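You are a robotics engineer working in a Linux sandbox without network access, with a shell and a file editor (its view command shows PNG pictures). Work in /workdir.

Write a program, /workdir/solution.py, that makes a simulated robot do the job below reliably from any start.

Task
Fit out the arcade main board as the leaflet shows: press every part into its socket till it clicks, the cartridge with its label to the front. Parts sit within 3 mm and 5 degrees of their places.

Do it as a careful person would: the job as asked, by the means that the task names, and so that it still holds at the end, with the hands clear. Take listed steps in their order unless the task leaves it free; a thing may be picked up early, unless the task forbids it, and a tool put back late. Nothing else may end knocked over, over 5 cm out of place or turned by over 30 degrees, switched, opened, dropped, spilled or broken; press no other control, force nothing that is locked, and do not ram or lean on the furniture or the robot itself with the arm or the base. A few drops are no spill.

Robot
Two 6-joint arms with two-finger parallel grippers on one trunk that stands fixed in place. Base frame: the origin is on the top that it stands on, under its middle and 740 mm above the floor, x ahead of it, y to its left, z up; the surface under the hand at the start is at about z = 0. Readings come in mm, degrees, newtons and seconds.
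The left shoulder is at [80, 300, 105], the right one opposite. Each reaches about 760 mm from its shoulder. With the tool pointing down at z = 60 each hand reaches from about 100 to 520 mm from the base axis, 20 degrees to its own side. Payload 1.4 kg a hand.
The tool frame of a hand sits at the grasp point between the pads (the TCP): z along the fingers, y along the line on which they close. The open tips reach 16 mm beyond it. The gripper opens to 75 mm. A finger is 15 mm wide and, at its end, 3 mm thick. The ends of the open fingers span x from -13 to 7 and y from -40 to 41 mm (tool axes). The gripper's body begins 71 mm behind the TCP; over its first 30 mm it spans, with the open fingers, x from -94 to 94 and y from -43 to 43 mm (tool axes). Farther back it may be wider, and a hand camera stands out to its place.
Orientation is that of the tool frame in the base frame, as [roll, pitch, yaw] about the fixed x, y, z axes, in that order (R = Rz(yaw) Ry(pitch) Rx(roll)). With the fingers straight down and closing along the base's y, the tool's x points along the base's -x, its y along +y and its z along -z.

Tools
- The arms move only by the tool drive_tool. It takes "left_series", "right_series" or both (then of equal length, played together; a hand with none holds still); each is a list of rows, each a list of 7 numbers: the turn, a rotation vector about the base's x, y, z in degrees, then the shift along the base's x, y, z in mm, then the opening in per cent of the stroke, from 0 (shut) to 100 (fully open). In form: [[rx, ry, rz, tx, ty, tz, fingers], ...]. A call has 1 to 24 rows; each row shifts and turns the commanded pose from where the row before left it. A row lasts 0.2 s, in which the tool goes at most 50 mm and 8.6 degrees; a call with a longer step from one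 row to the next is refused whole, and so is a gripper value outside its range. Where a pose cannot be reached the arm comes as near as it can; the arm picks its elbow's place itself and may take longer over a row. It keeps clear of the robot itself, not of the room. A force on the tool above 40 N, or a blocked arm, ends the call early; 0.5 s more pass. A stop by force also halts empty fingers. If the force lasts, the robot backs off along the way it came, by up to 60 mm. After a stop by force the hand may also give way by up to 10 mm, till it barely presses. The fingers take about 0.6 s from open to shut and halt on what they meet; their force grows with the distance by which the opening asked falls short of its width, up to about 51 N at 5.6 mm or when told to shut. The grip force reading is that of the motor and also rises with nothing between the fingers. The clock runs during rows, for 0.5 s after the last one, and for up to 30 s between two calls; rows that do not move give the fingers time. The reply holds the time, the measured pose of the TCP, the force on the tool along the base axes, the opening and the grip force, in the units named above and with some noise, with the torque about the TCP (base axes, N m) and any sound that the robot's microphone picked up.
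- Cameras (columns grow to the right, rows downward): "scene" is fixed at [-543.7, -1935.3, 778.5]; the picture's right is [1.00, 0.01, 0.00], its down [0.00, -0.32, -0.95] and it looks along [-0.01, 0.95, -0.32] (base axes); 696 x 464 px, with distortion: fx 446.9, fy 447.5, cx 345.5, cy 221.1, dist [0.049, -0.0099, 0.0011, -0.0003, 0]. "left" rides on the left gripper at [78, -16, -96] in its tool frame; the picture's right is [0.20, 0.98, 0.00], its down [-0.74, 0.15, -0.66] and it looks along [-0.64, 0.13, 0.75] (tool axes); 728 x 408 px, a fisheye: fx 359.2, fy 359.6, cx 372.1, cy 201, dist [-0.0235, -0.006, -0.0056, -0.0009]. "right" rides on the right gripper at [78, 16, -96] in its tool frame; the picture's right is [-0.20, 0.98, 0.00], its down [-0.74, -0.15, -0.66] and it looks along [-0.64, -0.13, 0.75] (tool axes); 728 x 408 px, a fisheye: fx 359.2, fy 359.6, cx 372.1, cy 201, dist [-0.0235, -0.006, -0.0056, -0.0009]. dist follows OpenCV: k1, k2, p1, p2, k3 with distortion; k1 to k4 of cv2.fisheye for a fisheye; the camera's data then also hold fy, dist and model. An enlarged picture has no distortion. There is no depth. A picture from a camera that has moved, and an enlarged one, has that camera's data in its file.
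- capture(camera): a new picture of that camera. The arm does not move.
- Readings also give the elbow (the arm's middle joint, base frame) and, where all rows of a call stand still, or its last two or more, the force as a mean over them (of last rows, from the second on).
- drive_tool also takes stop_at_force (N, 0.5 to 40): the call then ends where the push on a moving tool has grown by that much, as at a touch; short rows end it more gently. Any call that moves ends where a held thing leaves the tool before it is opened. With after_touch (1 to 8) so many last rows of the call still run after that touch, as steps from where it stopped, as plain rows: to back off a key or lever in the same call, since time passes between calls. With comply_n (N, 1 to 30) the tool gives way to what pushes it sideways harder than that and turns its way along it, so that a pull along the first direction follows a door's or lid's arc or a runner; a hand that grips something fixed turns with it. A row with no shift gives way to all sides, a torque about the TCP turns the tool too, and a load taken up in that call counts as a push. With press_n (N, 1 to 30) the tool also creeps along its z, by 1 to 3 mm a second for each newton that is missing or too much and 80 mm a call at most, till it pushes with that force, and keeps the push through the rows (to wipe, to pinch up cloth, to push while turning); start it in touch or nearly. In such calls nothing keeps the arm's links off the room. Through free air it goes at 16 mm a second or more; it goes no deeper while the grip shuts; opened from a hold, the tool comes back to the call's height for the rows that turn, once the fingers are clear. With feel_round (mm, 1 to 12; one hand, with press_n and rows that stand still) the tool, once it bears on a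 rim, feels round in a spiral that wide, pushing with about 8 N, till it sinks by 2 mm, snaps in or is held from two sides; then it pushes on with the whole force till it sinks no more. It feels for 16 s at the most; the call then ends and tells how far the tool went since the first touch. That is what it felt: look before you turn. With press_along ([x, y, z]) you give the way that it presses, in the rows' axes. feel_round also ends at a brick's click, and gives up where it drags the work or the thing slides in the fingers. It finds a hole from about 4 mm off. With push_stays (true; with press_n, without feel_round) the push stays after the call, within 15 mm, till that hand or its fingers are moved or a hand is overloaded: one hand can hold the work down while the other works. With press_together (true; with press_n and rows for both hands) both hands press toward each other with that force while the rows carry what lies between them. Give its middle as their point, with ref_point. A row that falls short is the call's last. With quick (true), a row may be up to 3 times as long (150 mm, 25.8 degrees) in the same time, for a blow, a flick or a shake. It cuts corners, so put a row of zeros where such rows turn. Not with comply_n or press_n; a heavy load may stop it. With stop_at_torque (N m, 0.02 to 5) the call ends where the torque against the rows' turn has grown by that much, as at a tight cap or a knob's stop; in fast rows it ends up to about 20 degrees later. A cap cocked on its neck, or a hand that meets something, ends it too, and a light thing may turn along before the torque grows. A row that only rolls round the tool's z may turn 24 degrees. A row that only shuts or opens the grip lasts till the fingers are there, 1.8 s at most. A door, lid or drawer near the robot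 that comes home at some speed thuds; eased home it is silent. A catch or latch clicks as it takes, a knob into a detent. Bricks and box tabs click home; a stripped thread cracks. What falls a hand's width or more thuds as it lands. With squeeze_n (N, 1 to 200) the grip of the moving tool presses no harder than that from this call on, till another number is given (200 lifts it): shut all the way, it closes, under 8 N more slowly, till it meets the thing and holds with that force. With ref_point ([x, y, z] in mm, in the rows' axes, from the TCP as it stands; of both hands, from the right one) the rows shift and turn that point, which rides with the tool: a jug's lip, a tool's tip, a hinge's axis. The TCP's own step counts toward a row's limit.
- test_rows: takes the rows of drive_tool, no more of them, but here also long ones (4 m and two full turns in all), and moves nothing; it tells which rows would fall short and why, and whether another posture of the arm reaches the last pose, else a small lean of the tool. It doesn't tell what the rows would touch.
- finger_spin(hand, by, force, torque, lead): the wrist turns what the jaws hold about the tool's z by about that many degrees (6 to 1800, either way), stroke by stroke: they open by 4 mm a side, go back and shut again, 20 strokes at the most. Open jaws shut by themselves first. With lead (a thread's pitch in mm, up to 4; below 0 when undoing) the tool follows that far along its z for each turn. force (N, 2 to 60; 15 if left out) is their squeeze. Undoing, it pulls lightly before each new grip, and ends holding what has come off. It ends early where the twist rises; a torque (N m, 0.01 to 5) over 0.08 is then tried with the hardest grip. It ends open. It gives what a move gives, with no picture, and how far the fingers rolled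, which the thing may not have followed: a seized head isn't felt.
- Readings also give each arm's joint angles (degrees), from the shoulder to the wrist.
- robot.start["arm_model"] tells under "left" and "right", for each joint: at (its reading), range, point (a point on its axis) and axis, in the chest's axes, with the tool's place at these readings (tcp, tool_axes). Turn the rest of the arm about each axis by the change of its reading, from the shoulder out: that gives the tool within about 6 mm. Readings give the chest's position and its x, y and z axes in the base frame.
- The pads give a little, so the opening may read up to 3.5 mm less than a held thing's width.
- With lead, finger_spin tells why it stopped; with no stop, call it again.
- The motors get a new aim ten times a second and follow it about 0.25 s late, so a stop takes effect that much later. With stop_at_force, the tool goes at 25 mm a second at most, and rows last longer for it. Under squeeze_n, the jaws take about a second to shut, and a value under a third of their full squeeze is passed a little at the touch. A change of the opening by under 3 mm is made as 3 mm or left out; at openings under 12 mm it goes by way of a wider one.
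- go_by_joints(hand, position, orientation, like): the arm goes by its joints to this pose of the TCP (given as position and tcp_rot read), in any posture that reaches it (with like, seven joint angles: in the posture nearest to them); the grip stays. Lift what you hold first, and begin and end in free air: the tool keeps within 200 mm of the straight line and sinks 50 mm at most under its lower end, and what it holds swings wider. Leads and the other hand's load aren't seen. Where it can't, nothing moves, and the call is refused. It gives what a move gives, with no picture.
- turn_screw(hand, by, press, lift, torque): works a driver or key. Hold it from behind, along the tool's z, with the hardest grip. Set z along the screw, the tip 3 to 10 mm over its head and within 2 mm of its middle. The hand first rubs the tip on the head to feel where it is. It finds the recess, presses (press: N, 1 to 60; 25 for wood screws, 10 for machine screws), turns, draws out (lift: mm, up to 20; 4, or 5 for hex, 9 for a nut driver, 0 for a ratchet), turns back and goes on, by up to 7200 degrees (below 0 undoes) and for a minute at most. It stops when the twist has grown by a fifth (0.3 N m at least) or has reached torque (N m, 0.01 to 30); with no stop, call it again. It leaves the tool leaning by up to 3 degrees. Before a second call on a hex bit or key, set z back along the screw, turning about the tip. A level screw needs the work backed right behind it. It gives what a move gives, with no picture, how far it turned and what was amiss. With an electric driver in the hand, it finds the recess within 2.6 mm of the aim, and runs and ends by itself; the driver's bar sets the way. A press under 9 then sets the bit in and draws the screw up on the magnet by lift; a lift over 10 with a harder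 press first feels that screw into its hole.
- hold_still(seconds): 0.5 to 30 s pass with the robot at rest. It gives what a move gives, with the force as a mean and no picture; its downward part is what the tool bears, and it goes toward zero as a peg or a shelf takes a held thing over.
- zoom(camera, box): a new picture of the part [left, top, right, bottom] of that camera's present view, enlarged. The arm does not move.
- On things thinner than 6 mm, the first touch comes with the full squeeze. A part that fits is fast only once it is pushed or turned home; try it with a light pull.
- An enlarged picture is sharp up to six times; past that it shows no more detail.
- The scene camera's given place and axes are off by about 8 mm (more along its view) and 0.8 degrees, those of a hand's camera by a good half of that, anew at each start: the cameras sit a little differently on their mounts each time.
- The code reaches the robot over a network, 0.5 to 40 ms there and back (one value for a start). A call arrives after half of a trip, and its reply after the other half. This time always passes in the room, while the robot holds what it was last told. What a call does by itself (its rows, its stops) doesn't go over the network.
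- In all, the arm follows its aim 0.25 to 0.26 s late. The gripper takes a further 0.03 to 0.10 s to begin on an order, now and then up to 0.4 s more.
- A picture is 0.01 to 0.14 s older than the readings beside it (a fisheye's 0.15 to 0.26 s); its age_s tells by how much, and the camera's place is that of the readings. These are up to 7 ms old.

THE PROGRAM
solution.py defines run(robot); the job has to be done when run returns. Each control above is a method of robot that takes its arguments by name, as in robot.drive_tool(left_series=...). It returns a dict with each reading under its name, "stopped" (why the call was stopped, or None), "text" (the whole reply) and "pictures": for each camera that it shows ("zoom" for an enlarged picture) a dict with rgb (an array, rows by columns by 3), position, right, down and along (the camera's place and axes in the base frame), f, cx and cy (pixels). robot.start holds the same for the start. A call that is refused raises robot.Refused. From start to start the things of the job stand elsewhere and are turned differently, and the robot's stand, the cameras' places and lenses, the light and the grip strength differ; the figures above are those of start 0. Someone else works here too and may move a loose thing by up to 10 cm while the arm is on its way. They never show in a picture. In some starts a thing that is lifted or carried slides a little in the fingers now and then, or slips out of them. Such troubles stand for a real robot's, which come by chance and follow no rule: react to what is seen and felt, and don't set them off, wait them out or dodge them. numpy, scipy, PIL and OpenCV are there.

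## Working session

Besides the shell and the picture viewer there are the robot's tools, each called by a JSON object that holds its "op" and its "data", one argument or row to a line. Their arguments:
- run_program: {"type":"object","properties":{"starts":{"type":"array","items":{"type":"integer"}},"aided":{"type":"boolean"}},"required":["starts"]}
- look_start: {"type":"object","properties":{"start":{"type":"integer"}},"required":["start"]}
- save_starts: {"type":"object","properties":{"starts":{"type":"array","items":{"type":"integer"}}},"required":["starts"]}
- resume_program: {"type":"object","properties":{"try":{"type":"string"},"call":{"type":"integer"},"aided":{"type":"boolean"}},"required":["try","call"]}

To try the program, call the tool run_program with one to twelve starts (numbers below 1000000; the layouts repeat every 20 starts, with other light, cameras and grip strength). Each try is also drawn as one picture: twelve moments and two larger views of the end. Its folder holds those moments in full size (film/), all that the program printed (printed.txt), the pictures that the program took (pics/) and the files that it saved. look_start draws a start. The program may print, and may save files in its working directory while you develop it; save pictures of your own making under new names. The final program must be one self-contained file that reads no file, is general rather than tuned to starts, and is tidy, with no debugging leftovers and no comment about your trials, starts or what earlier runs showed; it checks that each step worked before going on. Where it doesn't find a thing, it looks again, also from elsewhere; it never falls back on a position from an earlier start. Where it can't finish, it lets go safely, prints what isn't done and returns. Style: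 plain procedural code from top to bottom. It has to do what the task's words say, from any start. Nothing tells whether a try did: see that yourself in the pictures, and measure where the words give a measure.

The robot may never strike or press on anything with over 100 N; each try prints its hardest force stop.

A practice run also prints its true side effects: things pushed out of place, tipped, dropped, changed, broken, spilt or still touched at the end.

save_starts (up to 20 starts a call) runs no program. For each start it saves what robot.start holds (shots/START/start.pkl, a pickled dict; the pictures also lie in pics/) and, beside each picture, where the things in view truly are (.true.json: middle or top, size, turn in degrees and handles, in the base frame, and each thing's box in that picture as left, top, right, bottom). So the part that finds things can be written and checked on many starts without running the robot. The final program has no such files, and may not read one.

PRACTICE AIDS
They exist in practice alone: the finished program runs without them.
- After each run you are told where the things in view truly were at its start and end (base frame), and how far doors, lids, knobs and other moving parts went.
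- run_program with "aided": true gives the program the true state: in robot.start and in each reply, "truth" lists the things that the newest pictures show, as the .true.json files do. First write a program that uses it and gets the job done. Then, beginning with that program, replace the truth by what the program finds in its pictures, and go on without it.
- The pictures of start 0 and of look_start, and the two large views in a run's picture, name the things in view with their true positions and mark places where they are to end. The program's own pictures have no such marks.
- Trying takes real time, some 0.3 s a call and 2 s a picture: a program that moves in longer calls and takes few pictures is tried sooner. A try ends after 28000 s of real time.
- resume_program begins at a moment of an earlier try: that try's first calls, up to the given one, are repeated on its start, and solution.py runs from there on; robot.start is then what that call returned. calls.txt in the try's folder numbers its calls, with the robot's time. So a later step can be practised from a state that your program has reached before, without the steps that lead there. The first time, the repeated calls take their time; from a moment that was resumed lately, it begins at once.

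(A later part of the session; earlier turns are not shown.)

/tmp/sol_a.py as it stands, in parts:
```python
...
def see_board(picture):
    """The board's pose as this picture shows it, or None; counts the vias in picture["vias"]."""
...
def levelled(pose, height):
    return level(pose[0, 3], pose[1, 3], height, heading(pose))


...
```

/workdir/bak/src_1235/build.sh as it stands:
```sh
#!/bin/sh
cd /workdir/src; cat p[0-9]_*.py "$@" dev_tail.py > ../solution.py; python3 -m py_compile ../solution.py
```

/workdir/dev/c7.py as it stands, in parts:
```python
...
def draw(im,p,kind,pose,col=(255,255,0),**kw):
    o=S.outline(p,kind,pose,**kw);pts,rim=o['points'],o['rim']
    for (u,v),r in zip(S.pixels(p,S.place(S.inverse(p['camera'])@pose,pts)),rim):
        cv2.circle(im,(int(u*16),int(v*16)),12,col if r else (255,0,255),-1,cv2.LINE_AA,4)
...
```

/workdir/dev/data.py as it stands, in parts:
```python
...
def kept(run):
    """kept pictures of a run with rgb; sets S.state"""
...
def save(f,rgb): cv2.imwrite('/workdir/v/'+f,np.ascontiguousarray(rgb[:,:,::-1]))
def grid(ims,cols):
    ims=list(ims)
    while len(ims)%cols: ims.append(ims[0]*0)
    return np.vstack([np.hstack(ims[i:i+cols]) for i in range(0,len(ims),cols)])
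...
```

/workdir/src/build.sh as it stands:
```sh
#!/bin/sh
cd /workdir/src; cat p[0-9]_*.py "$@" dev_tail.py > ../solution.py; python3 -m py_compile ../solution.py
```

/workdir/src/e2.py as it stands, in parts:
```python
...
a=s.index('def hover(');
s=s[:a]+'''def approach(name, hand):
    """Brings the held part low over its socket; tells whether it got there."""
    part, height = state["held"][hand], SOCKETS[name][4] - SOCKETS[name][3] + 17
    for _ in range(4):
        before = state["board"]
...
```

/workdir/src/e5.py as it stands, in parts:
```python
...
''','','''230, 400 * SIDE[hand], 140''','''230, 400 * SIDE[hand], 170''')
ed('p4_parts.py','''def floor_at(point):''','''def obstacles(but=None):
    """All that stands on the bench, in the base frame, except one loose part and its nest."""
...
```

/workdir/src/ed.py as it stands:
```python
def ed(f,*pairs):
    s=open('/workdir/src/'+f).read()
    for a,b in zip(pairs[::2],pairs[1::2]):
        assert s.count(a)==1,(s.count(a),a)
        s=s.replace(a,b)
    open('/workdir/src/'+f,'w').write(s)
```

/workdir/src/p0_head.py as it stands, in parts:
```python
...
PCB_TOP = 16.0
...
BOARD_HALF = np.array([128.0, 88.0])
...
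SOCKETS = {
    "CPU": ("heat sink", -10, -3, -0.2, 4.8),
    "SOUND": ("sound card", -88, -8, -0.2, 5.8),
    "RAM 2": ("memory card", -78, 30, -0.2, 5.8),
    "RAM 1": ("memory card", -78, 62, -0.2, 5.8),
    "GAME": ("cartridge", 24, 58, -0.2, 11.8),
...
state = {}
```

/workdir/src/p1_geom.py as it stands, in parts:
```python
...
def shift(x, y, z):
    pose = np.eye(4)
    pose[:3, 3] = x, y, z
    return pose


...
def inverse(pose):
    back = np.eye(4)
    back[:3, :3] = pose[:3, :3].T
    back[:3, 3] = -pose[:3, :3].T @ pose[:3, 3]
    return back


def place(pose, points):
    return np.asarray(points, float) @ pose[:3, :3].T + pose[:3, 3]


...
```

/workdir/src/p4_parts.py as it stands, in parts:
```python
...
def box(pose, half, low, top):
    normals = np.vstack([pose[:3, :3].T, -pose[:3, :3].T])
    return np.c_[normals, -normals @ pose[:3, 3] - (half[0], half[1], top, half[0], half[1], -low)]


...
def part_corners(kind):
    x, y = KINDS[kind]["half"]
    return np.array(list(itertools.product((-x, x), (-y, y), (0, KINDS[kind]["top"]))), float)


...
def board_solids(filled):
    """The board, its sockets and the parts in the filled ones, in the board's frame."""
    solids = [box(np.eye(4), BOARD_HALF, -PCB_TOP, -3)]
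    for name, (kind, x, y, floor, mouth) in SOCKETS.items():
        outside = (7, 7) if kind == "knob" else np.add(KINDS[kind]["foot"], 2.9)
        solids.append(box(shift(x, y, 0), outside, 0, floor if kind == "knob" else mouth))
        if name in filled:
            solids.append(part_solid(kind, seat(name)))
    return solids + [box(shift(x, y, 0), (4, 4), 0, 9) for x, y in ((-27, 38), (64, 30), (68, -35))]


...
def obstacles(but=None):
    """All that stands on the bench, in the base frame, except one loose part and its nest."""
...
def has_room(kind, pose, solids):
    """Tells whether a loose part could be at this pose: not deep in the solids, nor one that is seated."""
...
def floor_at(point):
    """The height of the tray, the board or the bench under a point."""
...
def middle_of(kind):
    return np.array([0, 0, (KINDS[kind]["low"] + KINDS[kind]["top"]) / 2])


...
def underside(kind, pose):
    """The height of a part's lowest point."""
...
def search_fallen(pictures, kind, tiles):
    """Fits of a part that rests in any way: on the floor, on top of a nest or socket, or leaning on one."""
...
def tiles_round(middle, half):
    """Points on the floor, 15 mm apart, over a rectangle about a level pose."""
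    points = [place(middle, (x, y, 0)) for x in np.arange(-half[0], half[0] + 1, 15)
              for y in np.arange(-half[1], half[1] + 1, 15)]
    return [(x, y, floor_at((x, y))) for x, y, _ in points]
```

```bash
cd /workdir/src; cat p6_plan.py
```

```text
# ---------------------------------------------------------------------------------------------
# Choosing grasps

def thickness(kind, quarter):
    return max(2 * KINDS[kind]["half"][1 - quarter % 2], 4)


def grasp(kind, quarter, lean):
    """The tool's pose in the part's frame: turned by quarters, leaned about the pads."""
    pads = shift(0, 0, KINDS[kind]["tips"] + 6) @ turn(2, 90 * quarter) @ turn(1, lean)
    return pads @ shift(0, 0, TIP - 6) @ DOWN


def reach_cost(hand, pose):
    """What speaks against working at this pose: ends of the joints, the trunk near by."""
    spare = min(reach(hand, pose), reach(hand, shift(0, 0, 22) @ pose) + 1)
    near = min(np.hypot(*place(pose, point)[:2]) for point in ((-94, 0, -71), (0, 0, 0), (110, 0, -96)))
    if spare < 3 or near < 75 or not in_bounds(hand, pose):
        return 1000.0
    return 0.3 * max(14 - spare, 0) ** 2 + 0.5 * max(105 - near, 0)


def room_cost(gap):
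    return 1000.0 if gap < 0.7 else 3 * max(4 - gap, 0) ** 2


def best_sight(hand, pose, width, solids):
    """With the tool at a pose over the board: which way to look for vias, and how many show there."""
    camera, vias = pose @ lens_mount(hand), np.c_[VIAS, np.zeros(len(VIAS))]
    seen = place(inverse(camera), vias)
    free = ~hidden(camera[:3, 3], vias, finger_solids(pose, width) + solids, -0.1)
    worth = free * np.clip((230 - seen[:, 2]) / 80, 0, 1) * (seen[:, 2] > 30)
    count, right = max((worth @ (np.abs(seen[:, :2] / seen[:, 2:] - (right, -0.1)) < 0.68).all(1) - abs(right), right)
                       for right in (0, -0.2, 0.2, -0.4, 0.4))
    return right, count


def socket_grasps(name, hand, filled):
    """The grasps that leave room at a socket, as (cost, quarter, lean)."""
    kind, solids, options = SOCKETS[name][0], board_solids(filled), []
    for quarter, lean in itertools.product((0, 2) if "card" in kind else range(4), LEANS):
        pose, width = seat(name) @ grasp(kind, quarter, lean), thickness(kind, quarter)
        cost = room_cost(clearance(place(pose, hand_points(max(width + 7, 13))), solids))
        if cost < 1000:
            vias = best_sight(hand, shift(0, 0, SOCKETS[name][4]) @ pose, width, solids[1:])[1]
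            cost += 0.8 * abs(lean) + 0.6 * max(10 - vias, 0) ** 2
            cost += 0 if quarter % 2 == 0 or kind in ("knob", "heat sink") else 10 if width < 30 else 30
            options.append((cost, quarter, lean))
    return options


def turns_of(kind, step=30):
    """The turns about its upright axis that leave a part the same."""
    return range(0, 360, step) if kind == "knob" else (0,) if "mark" in KINDS[kind] else (0, 180)


def roomiest(at, width, solids, rooms):
    """The cost and the opening at which the hand best fits round a part of this width."""
    openings = [min(max(width + room, 13), STROKE) for room in rooms]
    return min((rooms[0] - room + room_cost(clearance(place(at, hand_points(opening)), solids)), opening)
               for room, opening in zip(rooms, openings))


def near_solids(part):
    middle = place(part["pose"], [middle_of(part["kind"])])
    return [solid for solid in obstacles(part) if clearance(middle, [solid]) < 130]


def standing_options(part, hand):
    """The ways in which a hand can take a standing part, by (hand, quarter, lean).

    The pose in each is the part's, turned about where it looks the same all round.
    """
    kind, options = part["kind"], {}
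    solids = near_solids(part) + [box(levelled(part["pose"], 0), (99, 99), -9, part["pose"][2, 3] + 1)]
    for quarter, lean, angle in itertools.product(range(4), LEANS, turns_of(kind)):
        pose, grip, width = part["pose"] @ turn(2, angle), grasp(kind, quarter, lean), thickness(kind, quarter)
        cost = reach_cost(hand, pose @ grip) + (0 if angle == 0 or kind == "knob" else 25)
        best = options.get((hand, quarter, lean), dict(cost=1000))["cost"]
        if cost < best:
            more, opening = roomiest(pose @ grip, width, solids, (11, 7))
            if cost + more < best:
                options[hand, quarter, lean] = dict(cost=cost + more, pose=pose, first=None,
                                                    take=dict(hand=hand, grip=grip, width=width, opening=opening))
    return options


def low_grasps(part, pose, spots):
    """The ways to take a fallen part from above, as (cost, take), the cheapest first.

    Each spot names the part's axis along which the fingers close and the point between the pads.
    """
    kind, solids, takes = part["kind"], near_solids(part), []
    for (axis, point), sign, lean in itertools.product(spots, (1, -1), (0, -18, 18)):
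        across, width = sign * pose[:3, axis], (thickness(kind, 1), thickness(kind, 0), KINDS[kind]["top"])[axis]
        if abs(across[2]) > 0.45:
            continue
        down = (across * across[2] - UP) / np.hypot(*across[:2])
        at = shift(*place(pose, point))
        at[:3, :3] = np.c_[np.cross(across, down), across, down]
        at = at @ turn(1, lean) @ shift(0, 0, 6 - TIP)
        # The fingertips go no deeper than just onto the floor, and must still reach past the part's middle.
        tips = place(at, [(x, y * (width / 2 + 4), TIP) for x in (-5.6, 5.6) for y in (-1, 1)])
        rise = max(max(floor_at(tip), underside(kind, pose) - 3) - 0.3 - tip[2] for tip in tips)
        at = shift(0, 0, max(rise, 0)) @ at
        room, opening = roomiest(at, width, solids, (11, 7, 5))
        for hand in SIDE if rise < 6.5 else ():
            way = hand, round(heading(at) / 60) % 6
            takes.append((room + 0.8 * abs(lean) + reach_cost(hand, at) + 40 * state["tried"].count(way),
                          dict(hand=hand, grip=inverse(pose) @ at, width=width, opening=opening, way=way)))
    return sorted((each for each in takes if each[0] < 1000), key=lambda each: each[0])


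def beside(grip, opening, first):
    """The cost of taking a part that the other hand holds, and the grip, raised as far as is best."""
    points, solids = hand_points(opening), carried(first["grip"], hand_solids(first["width"]))
    costs = [4 * rise + room_cost(clearance(place(shift(0, 0, rise) @ grip, points), solids) - 0.5) for rise in (0, 2, 4)]
    return min(costs), shift(0, 0, 2 * np.argmin(costs)) @ grip


def fallen_options(part):
    """The ways in which one hand takes a fallen part near its foot and the other takes it over."""
    kind, options = part["kind"], {}
    for angle in turns_of(kind, 90):
        pose = part["pose"] @ turn(2, angle)
        for cost, first in low_grasps(part, pose, [(axis, (0, 0, KINDS[kind]["waist"])) for axis in (0, 1)])[:6]:
            hand = OTHER[first["hand"]]
            for quarter, lean in itertools.product(range(4), LEANS):
                width = thickness(kind, quarter)
                opening = min(max(width + 11, 13), STROKE)
                more, grip = beside(grasp(kind, quarter, lean), opening, first)
                if 100 + cost + more < options.get((hand, quarter, lean), dict(cost=1000))["cost"]:
                    options[hand, quarter, lean] = dict(cost=100 + cost + more, pose=pose, first=first,
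                                                        take=dict(hand=hand, grip=grip, width=width, opening=opening))
    return options


def pick_options(part):
    hand = side_of(part["kind"])
    if not upright(part["pose"]):
        return fallen_options(part)
    return standing_options(part, hand) or standing_options(part, OTHER[hand])


def best_plan(name, board, filled):
    """The cheapest way to bring a fitting part to a socket with the board at this pose."""
    best = dict(cost=1000.0)
    for part, hand in itertools.product(known(SOCKETS[name][0]), SIDE):
        if "options" not in part:
            part["options"] = pick_options(part)
        if not any(way[0] == hand for way in part["options"]):
            continue
        key = name, hand, tuple(filled)
        if key not in state["grasps"]:
            state["grasps"][key] = sorted(socket_grasps(name, hand, filled))
        for cost, *way in state["grasps"][key]:
            option = part["options"].get((hand, *way), dict(cost=1000))
            cost += option["cost"] + 30 * state["tried"].count((name, hand, *way))
            if cost < best["cost"]:
                cost += reach_cost(hand, board @ seat(name) @ option["take"]["grip"])
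                if cost < best["cost"]:
                    best = dict(option, cost=cost, part=part, way=(name, hand, *way))
    return best


def meeting_place(take, first):
    """A pose of a part in the air at which both hands reach it by their grips, or None."""
    points, best = hand_points(STROKE / 2)[-230::4], (1000.0, None)
    for x, y, z, roll, lean, side in itertools.product((230, 290), (-70, 0, 70), (160, 210), range(-105, 106, 15),
                                                       range(0, 91, 15), range(-60, 61, 15)):
        pose = facing(take["hand"], x, y, z, roll, lean, side) @ inverse(take["grip"])
        cost = 0.2 * np.hypot(lean, side) + 0.05 * z
        for each, back in itertools.product((take, first), (0, STAND_OFF)):
            if cost < best[0]:
                q, spare = joints(each["hand"], pose @ each["grip"] @ shift(0, 0, -back))
                cost += 1000 if spare < 8 or q[2] < JOINT_LOW[2] + 32 else 0.1 * max(22 - spare, 0) ** 2
        if cost < best[0]:
            hands = np.vstack([place(pose @ each["grip"], points) for each in (take, first)])
            if hands[:, 2].min() > CLEAR_HEIGHT + 10 and 90 < hands[:, 0].min() and hands[:, 0].max() < 400:
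                best = cost, pose
    say("   meeting", round(best[0]))  #D
    return best[1]


def free_place(hand, kind, pose, grips):
    """A pose on the bare bench, tilted as this one, at which a hand reaches a part by all these grips.

    An upright part is turned as nearly like the board as can be.
    """
    rest = shift(*-place(pose, middle_of(kind))[:2], -underside(kind, pose)) @ pose
    solids = obstacles() + ROBOT + [box(tray, TRAY_HALF, 0, 9) for tray in state["trays"].values()]
    best = 1000.0, None
    for x, y in itertools.product(range(130, 381, 25), np.arange(*tray_lines(), 25)):
        cost = 4 * max(55 - clearance(np.array([(x, y, 4.0)]), solids), 0)
        for yaw in range(0, 360, 20) if cost < min(best[0], 130) else ():
            goal = level(x, y, 0, yaw) @ rest
            total = cost + sum(reach_cost(hand, goal @ grip) for grip in grips)
            total += 0.05 * np.linalg.norm((goal - pose)[:2, 3])
            total += 0.3 * abs(wrap(heading(goal) - heading(state["board"]))) * upright(pose)
            if total < best[0]:
                best = total, goal
    return best[1]


# ---------------------------------------------------------------------------------------------
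# Sliding the board to where the arms reach its sockets

def board_room(board):
    """How far the board at this pose stays from the trays, the loose parts and the robot."""
    rim = [(x, y, -14) for x in np.linspace(-128, 128, 17) for y in np.linspace(-88, 88, 12)]
    solids = [box(tray, TRAY_HALF, 0, 20) for tray in state["trays"].values()]
    solids += [part_solid(part["kind"], part["pose"]) for part in state["parts"]
               if floor_at(part["pose"][:2, 3]) == 0]
    return clearance(place(board, rim), solids + ROBOT)


def free_way(board, goal):
    """Tells whether the board can slide straight to a goal without coming nearer to things."""
    room = board_room(board)
    return all(board_room(moved(board, share * difference(goal, board))) > min(12, room - 1 + 6 * share)
               for share in (1.0, 0.75, 0.5, 0.25))


def better_place(names):
    """A pose of the board that suits these sockets, above all the first, better; or None."""
    board = state["board"]

    def cost(pose):
        plans = [best_plan(name, pose, state["filled"] + names[:i])["cost"] for i, name in enumerate(names)]
        same = [side_of(SOCKETS[name][0]) == side_of(SOCKETS[names[0]][0]) for name in names]
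        return plans[0] + sum(min(each, 150 if near else 60) for each, near in zip(plans[1:], same[1:]))

    best = cost(board) - 40, None
    for x, y in itertools.product(range(210, 331, 20), range(-140, 141, 20)):
        goal = level(x, y, PCB_TOP, heading(board))
        if free_way(board, goal):
            total = cost(goal) + 0.05 * np.linalg.norm((goal - board)[:2, 3])
            if total < best[0]:
                best = total, goal
    return best[1]


def place_away_from(part):
    """A pose of the board that no longer hems in a part beside it; None if it doesn't now or there is none."""
    board, corners = state["board"], place(part["pose"], part_corners(part["kind"]))

    def gap(pose):
        return min(clearance(corners * (1, 1, 0), [box(pose, BOARD_HALF, -99, 99)]), 40)

    goals = [shift(x, y, 0) @ board for x, y in itertools.product(range(-60, 61, 20), repeat=2)]
    goals = [goal for goal in goals if gap(goal) > max(gap(board) + 15, 20) and free_way(board, goal)]
    goals.sort(key=lambda goal: np.linalg.norm((goal - board)[:2, 3]) - 3 * gap(goal))
    overhangs = any(floor_at(corner) != PCB_TOP for corner in corners)
    return next((goal for goal in goals if board_grip(goal)[0]), None) if overhangs and gap(board) < 15 else None


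def board_grip(goal):
    """The hand and the pose, in the board's frame, to slide the board by the CPU's frame."""
    board, best = state["board"], (1000.0, None, None)
    way = (goal - board)[:3, 3] / np.linalg.norm((goal - board)[:3, 3])
    solids = board_solids(state["filled"])[2:]
    for hand, quarter, lean in itertools.product(SIDE, range(4), range(-30, 31, 10)):
        height = 0.6 + 5.6 * abs(np.sin(np.radians(lean)))
        grip = shift(*SOCKETS["CPU"][1:3], height) @ turn(2, 90 * quarter) @ turn(1, lean) @ shift(0, 0, TIP) @ DOWN
        poses = [board @ grip, moved(board, difference(goal, board) / 2) @ grip, goal @ grip]
        cost = abs(lean) + 15 * abs(way @ poses[0][:3, 1]) + max(reach_cost(hand, pose) for pose in poses)
        if cost < best[0]:
            spare = min(joints(hand, strained(hand, reading_for(hand, pose), pose[:3, 3], 13 * way))[1]
                        for pose in poses)
            cost += 0.5 * max(4 - spare, 0) ** 2 + room_cost(clearance(place(grip, hand_points(54)), solids))
            if cost < best[0]:
                best = cost, hand, grip
    say("   board grip", round(best[0]), best[1])  #D
    return best[1:]


def look_at_board(hand):
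    """Finds the board's pose anew from where the hand is; gives it as seen, or None."""
    solids = board_solids(state["filled"])[1:]
    right = best_sight(hand, inverse(state["board"]) @ tool(hand), grip_width(hand), solids)[0]
    picture = zoom(hand, right, -0.15, 0.7)
    board = see_board(picture)
    keep(picture, "board", board=board)  #D
    if board is not None:
        state["board"] = levelled(board, PCB_TOP)
    return board


def slide_board(goal):
    """Takes the board by the CPU's frame and slides it; tells whether it got there."""
    hand, grip = board_grip(goal)
    if hand is None:
        return False
    use(hand)
    start = state["board"]
    fly(hand, eased(hand, shift(0, 0, 32) @ start @ grip), 54)
    for height in (8, 8, 0):
        board = look_at_board(hand)
        if board is None or np.linalg.norm((board - start)[:2, 3]) > 15:
            return False
        (settle if height else glide)(hand, shift(0, 0, height) @ board @ grip)
    down, held = np.array([0, 0, -2.0]), command_for(hand, board @ grip)
    drive(hand, [strained(hand, held, held[:3, 3], down)], 5)
    set_opening(hand, 0)
    start, pull, twist, share = tool(hand), np.zeros(3), 0.0, 0.0
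    way = np.r_[(goal @ grip - start)[:2, 3], 0]
    length = np.linalg.norm(way)
    for _ in range(int(length / 12) + 9):
        lag = np.r_[(start - tool(hand))[:2, 3], 0] + share * way
        if abs(grip_width(hand) - 45) > 4 or share == 1 and lag @ way < 4 * length:
            break
        pull = pull + 0.15 * lag if share else 6 * way / length
        pull *= min(1, 20 / np.linalg.norm(pull))
        twist = float(np.clip(twist + 0.03 * difference(start, tool(hand))[2], -0.3, 0.3))
        share = min(share + (14 if np.linalg.norm(lag) < 12 else 4) / length, 1)
        command = command_for(hand, shift(*share * way) @ start)
        if not drive(hand, [strained(hand, command, place(command, (0, 0, TIP)), pull + down, twist)], 7):
            break
    say("    slide %.2f" % share, lag.round(1), pull.round(1), round(twist, 2), difference(start, tool(hand)).round(1), grip_width(hand))  #D
    glide(hand, moved(tool(hand), np.r_[difference(start, tool(hand))[:2], 0, 0, 0, 0]), 10)
    set_opening(hand, 54)
    state["board"] = shift(*(tool(hand) - start)[:2, 3], 0) @ state["board"]
    state["slid"] = state["slid"] + (tool(hand) - start)[:2, 3]
    state["spell"] += 1
    glide(hand, eased(hand, shift(0, 0, 45) @ tool(hand)))
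    return look_at_board(hand) is not None and np.linalg.norm((state["board"] - goal)[:2, 3]) < 15
```

```bash
cd /workdir/src; cat p7_work.py
```

```text
# ---------------------------------------------------------------------------------------------
# Picking a part up

def close_look(hand, kind, pose, margin):
    corners = place(pose, part_corners(kind))
    return zoom_on(hand, np.vstack([corners + margin * step for step in (*np.eye(3), *-np.eye(3))]))


def see_resting(hand, part, spread):
    """Measures a resting part anew from where the hand is; gives the likeness as a share of a sure one."""
    kind, pose = part["kind"], part["pose"]
    picture = close_look(hand, kind, pose, 2 * spread + 3)
    others = [part_solid(other["kind"], other["pose"]) for other in state["parts"] if other is not part]
    loose = (0.1, 0.1, 0.25, spread, spread, 0.1) if upright(pose) else (0.6, 0.6, 0.8, spread, spread, 0.15)
    starts = [pose @ shift(x, 0, 0) for x in ((0, -2.5, 2.5) if "card" in kind and spread > 1 else (0,))]
    pose, match = max((fit_part([picture], kind, start, about_middle(kind, start), loose, (1.2, 0.6, 0.3)[spread < 1.5:],
                                lowest=sunk_in(kind, pose), solids=others) for start in starts), key=lambda fit: fit[1])
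    keep(picture, "standing", kind=kind, pose=pose, match=match)  #D
    say("    standing %.2f" % match, difference(pose, part["pose"]).round(1), "z %.1f" % pose[2, 3])  #D
    part["pose"] = pose
    return match / KINDS[kind]["sure"]


def see_offered(hand, part, spread):
    """Measures a part that the other hand holds out, in all the pictures taken on the way to it."""
    kind, pose = part["kind"], part["pose"]
    part["pictures"].append(close_look(hand, kind, pose, 2 * spread + 3))
    fingers = finger_solids(pose @ inverse(part["in hand"]), grip_width(OTHER[hand]))
    pose, match = fit_part(part["pictures"][-3:], kind, pose, pose @ shift(*middle_of(kind)),
                           (0.4 * spread,) * 3 + (spread,) * 3, (3, 2, 1.2, 0.6, 0.3)[3 * (spread < 3):], solids=fingers)
    keep(part["pictures"][-1], "offered", kind=kind, pose=pose, match=match)  #D
    say("    offered %.2f" % match, difference(inverse(tool(hand)) @ pose, inverse(tool(hand)) @ part["pose"]).round(1))  #D
    part["pose"] = pose
    return match / KINDS[kind]["sure"]


def holding(hand):
    return state["held"][hand] is not None and abs(grip_width(hand) - state["held"][hand]["width"]) < 2


def see_held(hand):
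    """Measures how the part sits in the fingers; tells whether it is there."""
    if not holding(hand):
        return False
    part = state["held"][hand]
    kind, pads = part["kind"], tool(hand) @ shift(0, 0, TIP - 6)
    pose = tool(hand) @ part["in hand"]
    picture = close_look(hand, kind, pose, 5)
    still = fit_part([picture], kind, pose, pads, (0.15, 0.3, 0.15, 0.3, 0.45, 0.05), (0.4, 0.2))
    slipped = fit_part([picture], kind, pose, pads, (0.15, 4, 0.15, 1.0, 0.45, 2.5), (1.0, 0.6, 0.4, 0.2))
    pose, match = slipped if slipped[1] > still[1] + 0.08 else still
    keep(picture, "held", kind=kind, pose=pose, match=match)  #D
    say("    held", *["%.2f %s" % (f[1], difference(inverse(pads) @ f[0], inverse(pads) @ tool(hand) @ part["in hand"]).round(1)) for f in (still, slipped)], "SLIP" * int(match != still[1]), grip_width(hand))  #D
    part["in hand"] = inverse(tool(hand)) @ pose
    return match > 0.45 * KINDS[kind]["sure"]


def squared(in_hand, grip):
    """A part's pose in the tool's frame once the fingers have centred it and laid it flat."""
    axis = in_hand[:3, np.abs(in_hand[1, :3]).argmax()]
    spin = np.degrees(np.cross(axis * np.sign(axis[1]), (0, 1, 0)))
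    middle = place(in_hand @ grip, (0, 0, TIP - 6))
    return shift(middle[0], 0, middle[2]) @ nudge(np.r_[spin, 0, 0, 0]) @ shift(*-middle) @ in_hand


def close_on(part, take, target, see):
    """Brings the open fingers round a part and shuts them; tells whether they hold it.

    target() gives the tool's pose for the grip, and see() measures the part anew.
    """
    hand = take["hand"]
    for _ in range(4):
        if not (jiggle(hand, command_for(hand, target()), 4, stay=3) and see(hand, part, 0.8) > 0.55):
            return False
        miss = place(inverse(tool(hand)), target()[:3, 3])
        say("    miss", miss.round(1))  #D
        if miss[2] > 5:
            return False
        if np.all(np.abs(miss) < (2.2, 1.3, 2.0 if upright(part["pose"]) else 1.2)):
            break
        state["slack"][hand] = state["slack"][hand] + 0.7 * (joints(hand, target())[0] - joints(hand, tool(hand))[0])
    in_hand = squared(inverse(tool(hand)) @ part["pose"], take["grip"])
    set_opening(hand, 0)
    if abs(grip_width(hand) - take["width"] + 1) > 2.5:
        say("    bad width", grip_width(hand))  #D
        set_opening(hand, take["opening"])
        return False
    state["held"][hand] = {"kind": part["kind"], "in hand": in_hand, "width": grip_width(hand), "home": part["pose"]}
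    return True


def pick(part, take, sure):
    """Takes a resting part up, if the first look at it is this sure; tells whether the hand holds it."""
    hand, grip, kind = take["hand"], take["grip"], part["kind"]
    state["tried"].append(take.get("way"))
    use(hand)

    def target(height=0.0):
        pose = part["pose"]
        if upright(pose):
            middle = place(pose, (0, 0, KINDS[kind]["tips"] + 6))
            pose = level(*middle[:2], pose[2, 3], heading(pose))
        return eased(hand, shift(0, 0, height) @ pose @ grip, 1.0)

    over = max(place(part["pose"], part_corners(kind))[:, 2].max(), 14) - place(target(), (0, 0, TIP))[2] + 8
    if not (fly(hand, overhead(hand, target(over)), take["opening"]) and see_resting(hand, part, 3.0) > sure
            and settle(hand, target(over)) and see_resting(hand, part, 1.5) > 0.6
            and close_on(part, take, target, see_resting)):
        return False
    forget(part)
    up = eased(hand, shift(0, 0, 18) @ tool(hand), 1.0)
    jiggle(hand, command_for(hand, up), 1.6, twist=0.8)
    say("    lifted", difference(tool(hand), up).round(1), state["reply"][hand + "_contact_force"])  #D
    return see_held(hand)


def hand_over(first, take, meeting):
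    """Passes a held part to the other hand, which takes it by its top; tells whether that holds it."""
    giver, hand, grip, back = first["hand"], take["hand"], take["grip"], shift(0, 0, -STAND_OFF)
    if not (fly(giver, meeting @ first["grip"] @ back) and fly(hand, meeting @ grip @ back, take["opening"])
            and settle(giver, meeting @ first["grip"]) and see_held(giver)):
        park(hand)
        return False
    part = dict(state["held"][giver], pose=tool(giver) @ state["held"][giver]["in hand"], pictures=[])
    grip = beside(grip, take["opening"], dict(first, grip=inverse(part["in hand"])))[1]
    over = KINDS[part["kind"]]["top"] - KINDS[part["kind"]]["tips"] + 6
    near = all(settle(hand, part["pose"] @ shift(0, 0, over + height) @ grip) and see_offered(hand, part, spread) > 0.6
               for height, spread in ((35, 7.0), (14, 2.5), (0, 1.5)))
    taken = near and close_on(part, take, lambda: part["pose"] @ grip, see_offered)
    leaving = giver if taken else hand
    if taken:
        state["held"][hand]["home"], state["held"][giver] = None, None
        set_opening(giver, max(grip_width(giver) + 9, 13))
    jiggle(leaving, command_for(leaving, tool(leaving) @ shift(0, 0, -25)), 4, stay=0)
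    glide(leaving, tool(leaving) @ shift(0, 0, 25 - STAND_OFF), 30)
    park(leaving)
    state["busy"] = OTHER[leaving]
    return taken and see_held(hand)


# ---------------------------------------------------------------------------------------------
# Pressing a part home

def tool_for(hand, pose):
    """The tool's pose that puts the held part at a pose."""
    return pose @ inverse(state["held"][hand]["in hand"])


def held_from(hand, pose):
    """Where the held part's foot is in the frame of a pose."""
    return (inverse(pose) @ tool(hand) @ state["held"][hand]["in hand"])[:3, 3]


def press(hand, pose, force, sway=0.0):
    """Pushes the held part straight down with a force, as it stands at a pose.

    With sway, a sideways force then goes round twice and works the part down a socket's lead-in.
    """
    command = command_for(hand, tool_for(hand, pose))
    foot = (command @ state["held"][hand]["in hand"])[:3, 3]
    if not jiggle(hand, strained(hand, command, foot, (0, 0, -force)), 6):
        return False
    sizes = np.interp(range(19), (0, 4, 13, 18), (0, sway, sway, 0))
    return not sway or drive(hand, [strained(hand, command, foot, turn(2, 45 * i)[:3, :3] @ (size, 0, -force))
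                                    for i, size in enumerate(sizes)])


def approach(name, hand):
    """Brings the held part low over its socket; tells whether it got there."""
    part, height = state["held"][hand], SOCKETS[name][4] - SOCKETS[name][3] + 17
    for _ in range(4):
        before = state["board"]
        if not fly(hand, overhead(hand, tool_for(hand, before @ seat(name)))) or not holding(hand):
            return False
        if look_at_board(hand) is None and not find_board(hand):
            return False
        if np.linalg.norm((state["board"] - before)[:2, 3]) < 12:
            before = state["board"]
            if not see_held(hand) or reach(hand, tool_for(hand, before @ seat(name))) < 0.5:
                return False
            if not settle(hand, eased(hand, tool_for(hand, before @ seat(name) @ shift(0, 0, height)), 1.0)):
                return False
            if look_at_board(hand) is not None and np.linalg.norm((state["board"] - before)[:2, 3]) < 8:
                return True
    return False


def hover(hand, name, spot):
    """Holds the part at a spot in the frame of its seat; gives that frame, or None."""
    place_of = state["board"] @ seat(name)
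    for _ in range(4):
        if not settle(hand, tool_for(hand, place_of @ shift(*spot))) or not holding(hand):
            return None
        board = look_at_board(hand)
        if board is None or np.linalg.norm((board @ seat(name) - place_of)[:3, 3]) > 8:
            return None
        place_of = board @ seat(name)
        miss = held_from(hand, place_of) - spot
        say("    hover", miss.round(1))  #D
        if np.abs(miss[:2]).max() < 0.7:
            break
    return place_of if np.abs(miss).max() < 3 else None


def push_home(name, hand, place_of, hopeful):
    """Lowers the part and presses it; gives how far it had sunk into the socket under a light push."""
    model, depth = KINDS[SOCKETS[name][0]], SOCKETS[name][4] - SOCKETS[name][3]

    def now():
        return place_of @ shift(0, 0, np.clip(held_from(hand, place_of)[2], 0, depth + 3))

    jiggle(hand, command_for(hand, tool_for(hand, place_of @ shift(0, 0, depth - 4))), 1.3, stay=1)
    say("    down", held_from(hand, place_of).round(1), state["reply"][hand + "_contact_force"])  #D
    going = state["clicked"] or press(hand, now(), 3) and press(hand, now(), 5, sway=3.0)
    sunk = depth - held_from(hand, place_of)[2]
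    say("    push 6", held_from(hand, place_of).round(1), "of", depth, state["reply"][hand + "_contact_force"])  #D
    force = 6  #D
    if going and (sunk > model["free"] or hopeful):
        for force in range(12, model["push"] + 1, 5):
            if state["clicked"] or not press(hand, now(), force):
                break
            say("    push", force, held_from(hand, place_of).round(1), "of", depth, state["reply"][hand + "_contact_force"])  #D
    press(hand, place_of @ shift(*held_from(hand, place_of)), 1)
    TALLY.append((name, sum(t[0] == name for t in TALLY), force, bool(state["clicked"])))  #D
    return sunk


def insert(name, hand):
    """Brings the held part over its socket and presses it home; tells whether it clicked."""
    part, depth = state["held"][hand], SOCKETS[name][4] - SOCKETS[name][3]
    place_of = None
    for attempt, (along, across) in enumerate(SEARCH):
        if place_of is None and not approach(name, hand) or not see_held(hand):
            return False
        offset = inverse(part["in hand"])[:2, :2] @ (along, across)
        place_of = hover(hand, name, (*offset, depth + 3))
        if place_of is None:
            continue
        state["clicked"] = False
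        sunk = push_home(name, hand, place_of @ shift(*offset, 0), attempt % 3 == 1)
        if DEBUG > 1 or not state["clicked"]:  #D
            look_at_board(hand); keep(close_look(hand, part["kind"], tool(hand) @ part["in hand"], 5), "seated" if state["clicked"] else "touch", kind=part["kind"], pose=tool(hand) @ part["in hand"], name=name)  #D
        say("    rest", held_from(hand, place_of).round(1), "attempt", attempt, "CLICK" * int(state["clicked"]))  #D
        if state["clicked"]:
            return True
        # A picture leaves open how far off the part is along the line of sight; the rim tells.
        ray = (part["in hand"] - lens_mount(hand))[:3, 3]
        error = np.clip(0.8 * (1.2 - sunk), -2, 2.5) / -(tool(hand)[2, :3] @ ray)
        part["in hand"] = shift(*error * ray) @ part["in hand"]
        jiggle(hand, command_for(hand, tool_for(hand, place_of @ shift(*offset, depth + 6))), 2.5, twist=0.8)
    return False


# Where the part is tried next, along and across the fingers, as long as it meets the socket's rim.
SEARCH = ((0, 0), (0, 0), (0, 0), (1.5, 0), (-1.5, 0), (0, 0), (0, 1.5), (0, -1.5), (3, 0), (-3, 0))


def let_go(hand):
    state["held"][hand] = None
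    set_opening(hand, max(grip_width(hand) + 8, 13))
    jiggle(hand, command_for(hand, eased(hand, shift(0, 0, 32) @ tool(hand), 1.0)), 6, stay=0)


def put_down(hand, pose):
    """Sets the held part down at a pose and lets go of it."""
    if pose is not None and holding(hand) and fly(hand, eased(hand, shift(0, 0, 14) @ tool_for(hand, pose), 1.0)):
        jiggle(hand, command_for(hand, tool_for(hand, pose)), 1.5, twist=0.8)
        sunk = (tool(hand) @ state["held"][hand]["in hand"] - pose)[2, 3]
        press(hand, shift(0, 0, max(sunk, 0)) @ pose, 2, sway=1.2 * upright(pose))
    let_go(hand)


def empty_hands():
    """Sets down what the hands still hold, and notes where it has left them."""
    for hand in SIDE:
        part = state["held"][hand]
        if part:
            home = part["home"]
            if home is None and holding(hand):
                home = free_place(hand, part["kind"], levelled(tool(hand), 0), [inverse(part["in hand"])])
            use(hand)
            put_down(hand, home)
            state["lost"][part["kind"]] = tool(hand)[:3, 3]


def lay_anew(part):
    """Takes a part up any way it can, bound for a free place and a handier turn; tells whether it tried."""
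    kind, pose, model = part["kind"], part["pose"], KINDS[part["kind"]]
    spots = [(axis, (0, 0, share * model["top"])) for axis in (0, 1) for share in (0.45, 0.7)]
    spots += [(2, (share * model["half"][0], 0, model["top"] / 2)) for share in (0, -0.4, 0.4)]
    proper = shift(*place(pose, (0, 0, model["waist"]))) @ turn(2, heading(pose @ turn(1, 90))) @ DOWN
    for _, take in low_grasps(part, pose, spots)[:4]:
        goal = free_place(take["hand"], kind, pose, [take["grip"], inverse(pose) @ proper][:2 - upright(pose)])
        if goal is not None:
            say("  LAY ANEW", take["hand"], goal[:3, 3].round())  #D
            if pick(part, take, 0.7):
                state["held"][take["hand"]]["home"] = goal
            return True
    return False


def make_room(part):
    """Moves what hems a part in, or the part itself; gives the part that has to be looked for again."""
    goal = place_away_from(part)
    if goal is not None and slide_board(goal):
        return part
    near = sorted(state["parts"], key=lambda other: np.linalg.norm((other["pose"] - part["pose"])[:3, 3]))[:3]
    near = [other for other in near if np.linalg.norm((other["pose"] - part["pose"])[:3, 3]) < 90]
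    return next((other for other in near if lay_anew(other)), part)


def find_again(part):
    """Sets down what the hands still hold, and looks for the part where it was left or last seen."""
    kind = part["kind"]
    forget(part)
    state["lost"][kind] = place(part["pose"], middle_of(kind))
    empty_hands()
    look_for(kind, state["lost"][kind], 90)
```

```bash
cd /workdir/dev; cat q3.py; cat p1.py; ls ../runs | tail -12
```

```text
from data import *
import pickle,time
from c7 import draw
ims=[]
for a in sys.argv[1:]:
    run,name,i,rad=a.split(':');name=name.replace('_',' ');i=int(i);rad=int(rad)
    K,L=kept(run);S.state.update(pickle.loads(L['states'][name][1]));S.state.update(tried=[],phantoms=[]);S.state.pop('edges',None)
    seen=[k for k in K[:i] if k['tag']=='board' and k['board'] is not None]
    if seen: S.state['board']=S.levelled(seen[-1]['board'],16)
    kind=S.SOCKETS[name][0];S.state['parts']=[p for p in S.state['parts'] if p['kind']!=kind]
    V=K[i:i+3];mid=V[0]['middle'];S.SAID.clear();t0=time.time()
    tiles=[t for t in S.tiles_round(S.shift(*mid[:2],0),(rad,rad)) if np.hypot(t[0]-mid[0],t[1]-mid[1])<rad+8]
    S.note_parts(V,kind,tiles,S.search_standing(V,kind,tiles))
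    w=sorted([l for l in S.SAID if 'way' in l],key=lambda l:-float(l.split('score')[1].split()[0]));print(*w[:int(os.environ.get('W',0))],sep='\n');print(a,'%.0fs'%(time.time()-t0),' '.join(' '.join(l.split()) for l in S.SAID if 'way' not in l)[:230])
    for v in V:
        im=v['rgb'].copy()
        for p in S.known(kind): draw(im,v,kind,p['pose'])
        ims.append(cv2.resize(im[::-1,::-1],(560,560)))
    del K,L
save('c.png',grid(ims,3))
# plans for a fallen part, offline: p1.py RUN SOCKET idx radius
from data import *
import pickle,time
K,L=kept(sys.argv[1]);name=sys.argv[2];i=int(sys.argv[3]);rad=int(sys.argv[4])
S.state.update(pickle.loads(L['states'][name][1]));S.state.update(tried=[],phantoms=[])
class R: log=[]
S.state['robot']=R
kind=S.SOCKETS[name][0]
S.state['parts']=[p for p in S.state['parts'] if p['kind']!=kind]
V=K[i:i+3];mid=V[0]['middle']
tiles=[t for t in S.tiles_round(S.shift(*mid[:2],0),(rad,rad)) if np.hypot(t[0]-mid[0],t[1]-mid[1])<rad+8]
S.note_parts(V,kind,tiles,S.search_standing(V,kind,tiles))
print([l for l in S.SAID if 'found' in l])
p=S.known(kind)[0];plan=S.best_plan(name,S.state['board'],S.state['filled']);print(plan['cost'],plan.get('way'),plan.get('first') and plan['first']['way'])
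t=time.time();g=S.place_away_from(p);print(S.state['board'][:2,3].round(),None if g is None else g[:2,3].round(),'%.1fs'%(time.time()-t))
031_start77
031_start84
032_start0
032_start1
033_start0
033_start12
033_start14
033_start6
034_start0
034_start12
034_start14
034_start6
```

```bash
cd /workdir/dev; cat > q4.py <<'E'
from data import *
import pickle,time,itertools
run,name,i,rad="034_start0","RAM 1",84,30
K,L=kept(run);S.state.update(pickle.loads(L['states'][name][1]));S.state.update(tried=[],phantoms=[]);S.state.pop('edges',None)
seen=[k for k in K[:i] if k['tag']=='board' and k['board'] is not None]
if seen: S.state['board']=S.levelled(seen[-1]['board'],16)
kind=S.SOCKETS[name][0];S.state['parts']=[p for p in S.state['parts'] if p['kind']!=kind]
V=K[i:i+3];mid=V[0]['middle']
tiles=[t for t in S.tiles_round(S.shift(*mid[:2],0),(rad,rad)) if np.hypot(t[0]-mid[0],t[1]-mid[1])<rad+8]
fits=sorted(S.search_fallen(V,kind,tiles),key=lambda f:-f[1])
from c7 import draw
for pose,m in fits[:3]:
    print(round(m,2),'corners in board frame',S.place(S.inverse(S.state['board'])@pose,S.part_corners(kind))[::2].round(1).tolist(), S.place(S.inverse(S.state['board'])@pose,S.part_corners(kind))[1::4].round(1).tolist())
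    print(' room',S.has_room(kind,S.shift(0,0,2)@pose,S.obstacles()),'under',S.underside(kind,pose),S.floor_at(S.place(pose,S.middle_of(kind))))
for v in V:
    b=S.see_board(v); print(None if b is None else (S.inverse(S.state['board'])@b)[:3,3].round(1))
ims=[]
for v in V:
    im=v['rgb'].copy(); draw(im,v,kind,fits[0][0]); ims.append(cv2.resize(im[::-1,::-1],(560,560)))
save('c.png',grid(ims,3))
E
python3 q4.py
```

```text
0.64 corners in board frame [[-79.5, 84.7, -16.8], [-79.4, 84.6, -15.2], [-147.4, 86.3, -14.3], [-147.4, 86.2, -12.7]] [[-78.7, 115.6, -14.0], [-146.6, 117.2, -11.6]]
 room False under -0.7612270981792997 0.0
0.64 corners in board frame [[-79.6, 84.5, -16.8], [-79.5, 84.3, -15.2], [-147.5, 86.2, -14.1], [-147.5, 86.0, -12.5]] [[-78.7, 115.3, -13.3], [-146.6, 117.0, -10.6]]
 room False under -0.8027644725165108 0.0
0.64 corners in board frame [[-79.7, 84.3, -15.4], [-79.6, 84.2, -13.8], [-147.6, 86.1, -12.9], [-147.5, 86.0, -11.3]] [[-78.8, 115.2, -13.3], [-146.7, 117.0, -10.8]]
 room False under 0.5894089079384957 0.0
None
None
[ 0.3 -1.  -0.4]
```

View /workdir/v/c.png

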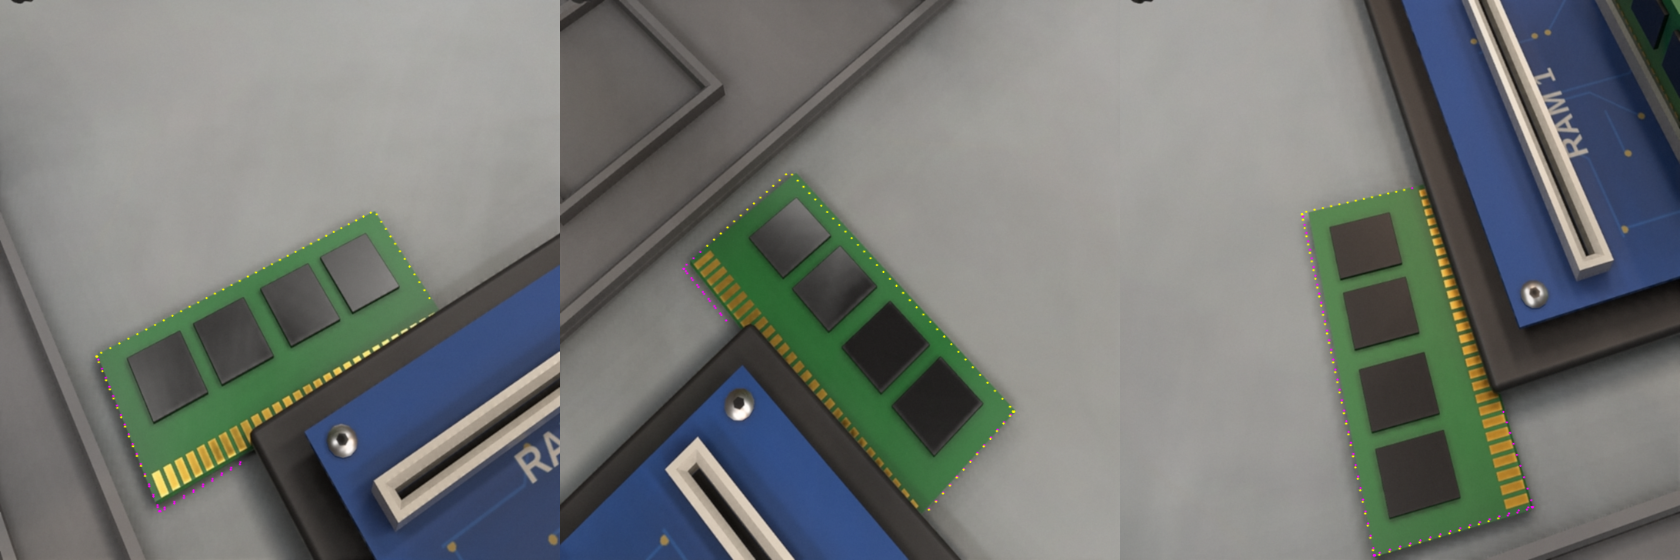

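```bash
cd /workdir/src; PYTHONPATH=. python3 - <<'E'
from ed import ed
ed('p4_parts.py','solids = [box(np.eye(4), BOARD_HALF, -PCB_TOP, -3)]','solids = [box(np.eye(4), BOARD_HALF, -10, -3)]')
E
./build.sh; cd ../dev; python3 q3.py 034_start0:RAM_1:84:30; python3 p1.py 034_start0 "RAM 1" 84 30
```

```text
034_start0:RAM_1:84:30 19s fits memory card [] fits memory card [0.64, 0.64, 0.64, 0.63, 0.57, 0.47] found memory card [310.2 55.8 1.8] heading 88 tilt 85
['  found memory card [310.2  55.8   1.8] heading 88 tilt 85 ']
1000.0 None None
[224. -57.] [184. -57.] 0.4s
```

```bash
cd /workdir/src; cp -r /workdir/src /workdir/bak/src_1500; cat > final.sh <<'E'
#!/bin/sh
cd /workdir/src; cat p[0-9]_*.py | grep -v '#D$' > ../solution.py; python3 -m py_compile ../solution.py
E
chmod +x final.sh; ./final.sh; wc ../solution.py; awk 'length>120{print FILENAME": "FNR": "length}' ../solution.py; grep -n 'say(\|keep(\|COUNT\|TALLY\|DEBUG\|traceback\|pickle\|open(\|#D' ../solution.py
cat > /workdir/dev/lint.py <<'E'
import ast,sys,builtins,collections,re
src=open('/workdir/solution.py').read();t=ast.parse(src)
loads=collections.Counter(n.id for n in ast.walk(t) if isinstance(n,ast.Name) and isinstance(n.ctx,ast.Load))
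top=set()
for n in t.body:
    if isinstance(n,ast.FunctionDef): top.add(n.name)
    elif isinstance(n,ast.Assign): top|={x.id for a in n.targets for x in ast.walk(a) if isinstance(x,ast.Name)}
    elif isinstance(n,(ast.Import,ast.ImportFrom)): top|={(a.asname or a.name) for a in n.names}
print('unused top',[n for n in top if not loads[n]])
for f in t.body:
    if isinstance(f,ast.FunctionDef):
        st={n.id for n in ast.walk(f) if isinstance(n,ast.Name) and isinstance(n.ctx,ast.Store)}|{a.arg for n in ast.walk(f) if isinstance(n,ast.arguments) for a in n.args+n.kwonlyargs+[x for x in (n.vararg,n.kwarg) if x]}|{n.name for n in ast.walk(f) if isinstance(n,ast.FunctionDef) and n is not f}|{n.name for n in ast.walk(f) if isinstance(n,ast.ExceptHandler)}
        ld={n.id for n in ast.walk(f) if isinstance(n,ast.Name) and isinstance(n.ctx,ast.Load)}
        if st-ld-{'_'}: print(f.name,'unused',st-ld-{'_'})
        if ld-st-top-set(dir(builtins)): print(f.name,'UNDEFINED',ld-st-top-set(dir(builtins)))
        if st&top: print(f.name,'shadows',st&top)
keys=collections.Counter(re.findall(r'state(?:\[|\.setdefault\()"([a-z ]+)"',src));print(dict(keys))
E
python3 /workdir/dev/lint.py
```

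```text
  2199  13892 106996 ../solution.py
../solution.py: 825: 121
../solution.py: 1007: 122
../solution.py: 1596: 122
../solution.py: 1819: 121
../solution.py: 1831: 121
../solution.py: 2157: 121
unused top []
posture shadows {'reading'}
arm_error shadows {'bent'}
reach unused {'q'}
through_fisheye shadows {'bent'}
zoom shadows {'box'}
guess_board_poses shadows {'known'}
outline shadows {'facing', 'run'}
likeness unused {'kind'}
approach unused {'part'}
{'reply': 3, 'errors': 8, 'opening': 4, 'command': 7, 'robot': 4, 'clicked': 5, 'slack': 7, 'held': 21, 'mount': 4, 'calibrated': 5, 'board': 34, 'spell': 3, 'views': 2, 'doubt': 2, 'tips': 3, 'trays': 13, 'filled': 10, 'parts': 12, 'edges': 1, 'busy': 6, 'phantoms': 3, 'lost': 4, 'tried': 6, 'grasps': 3, 'slid': 4}
```

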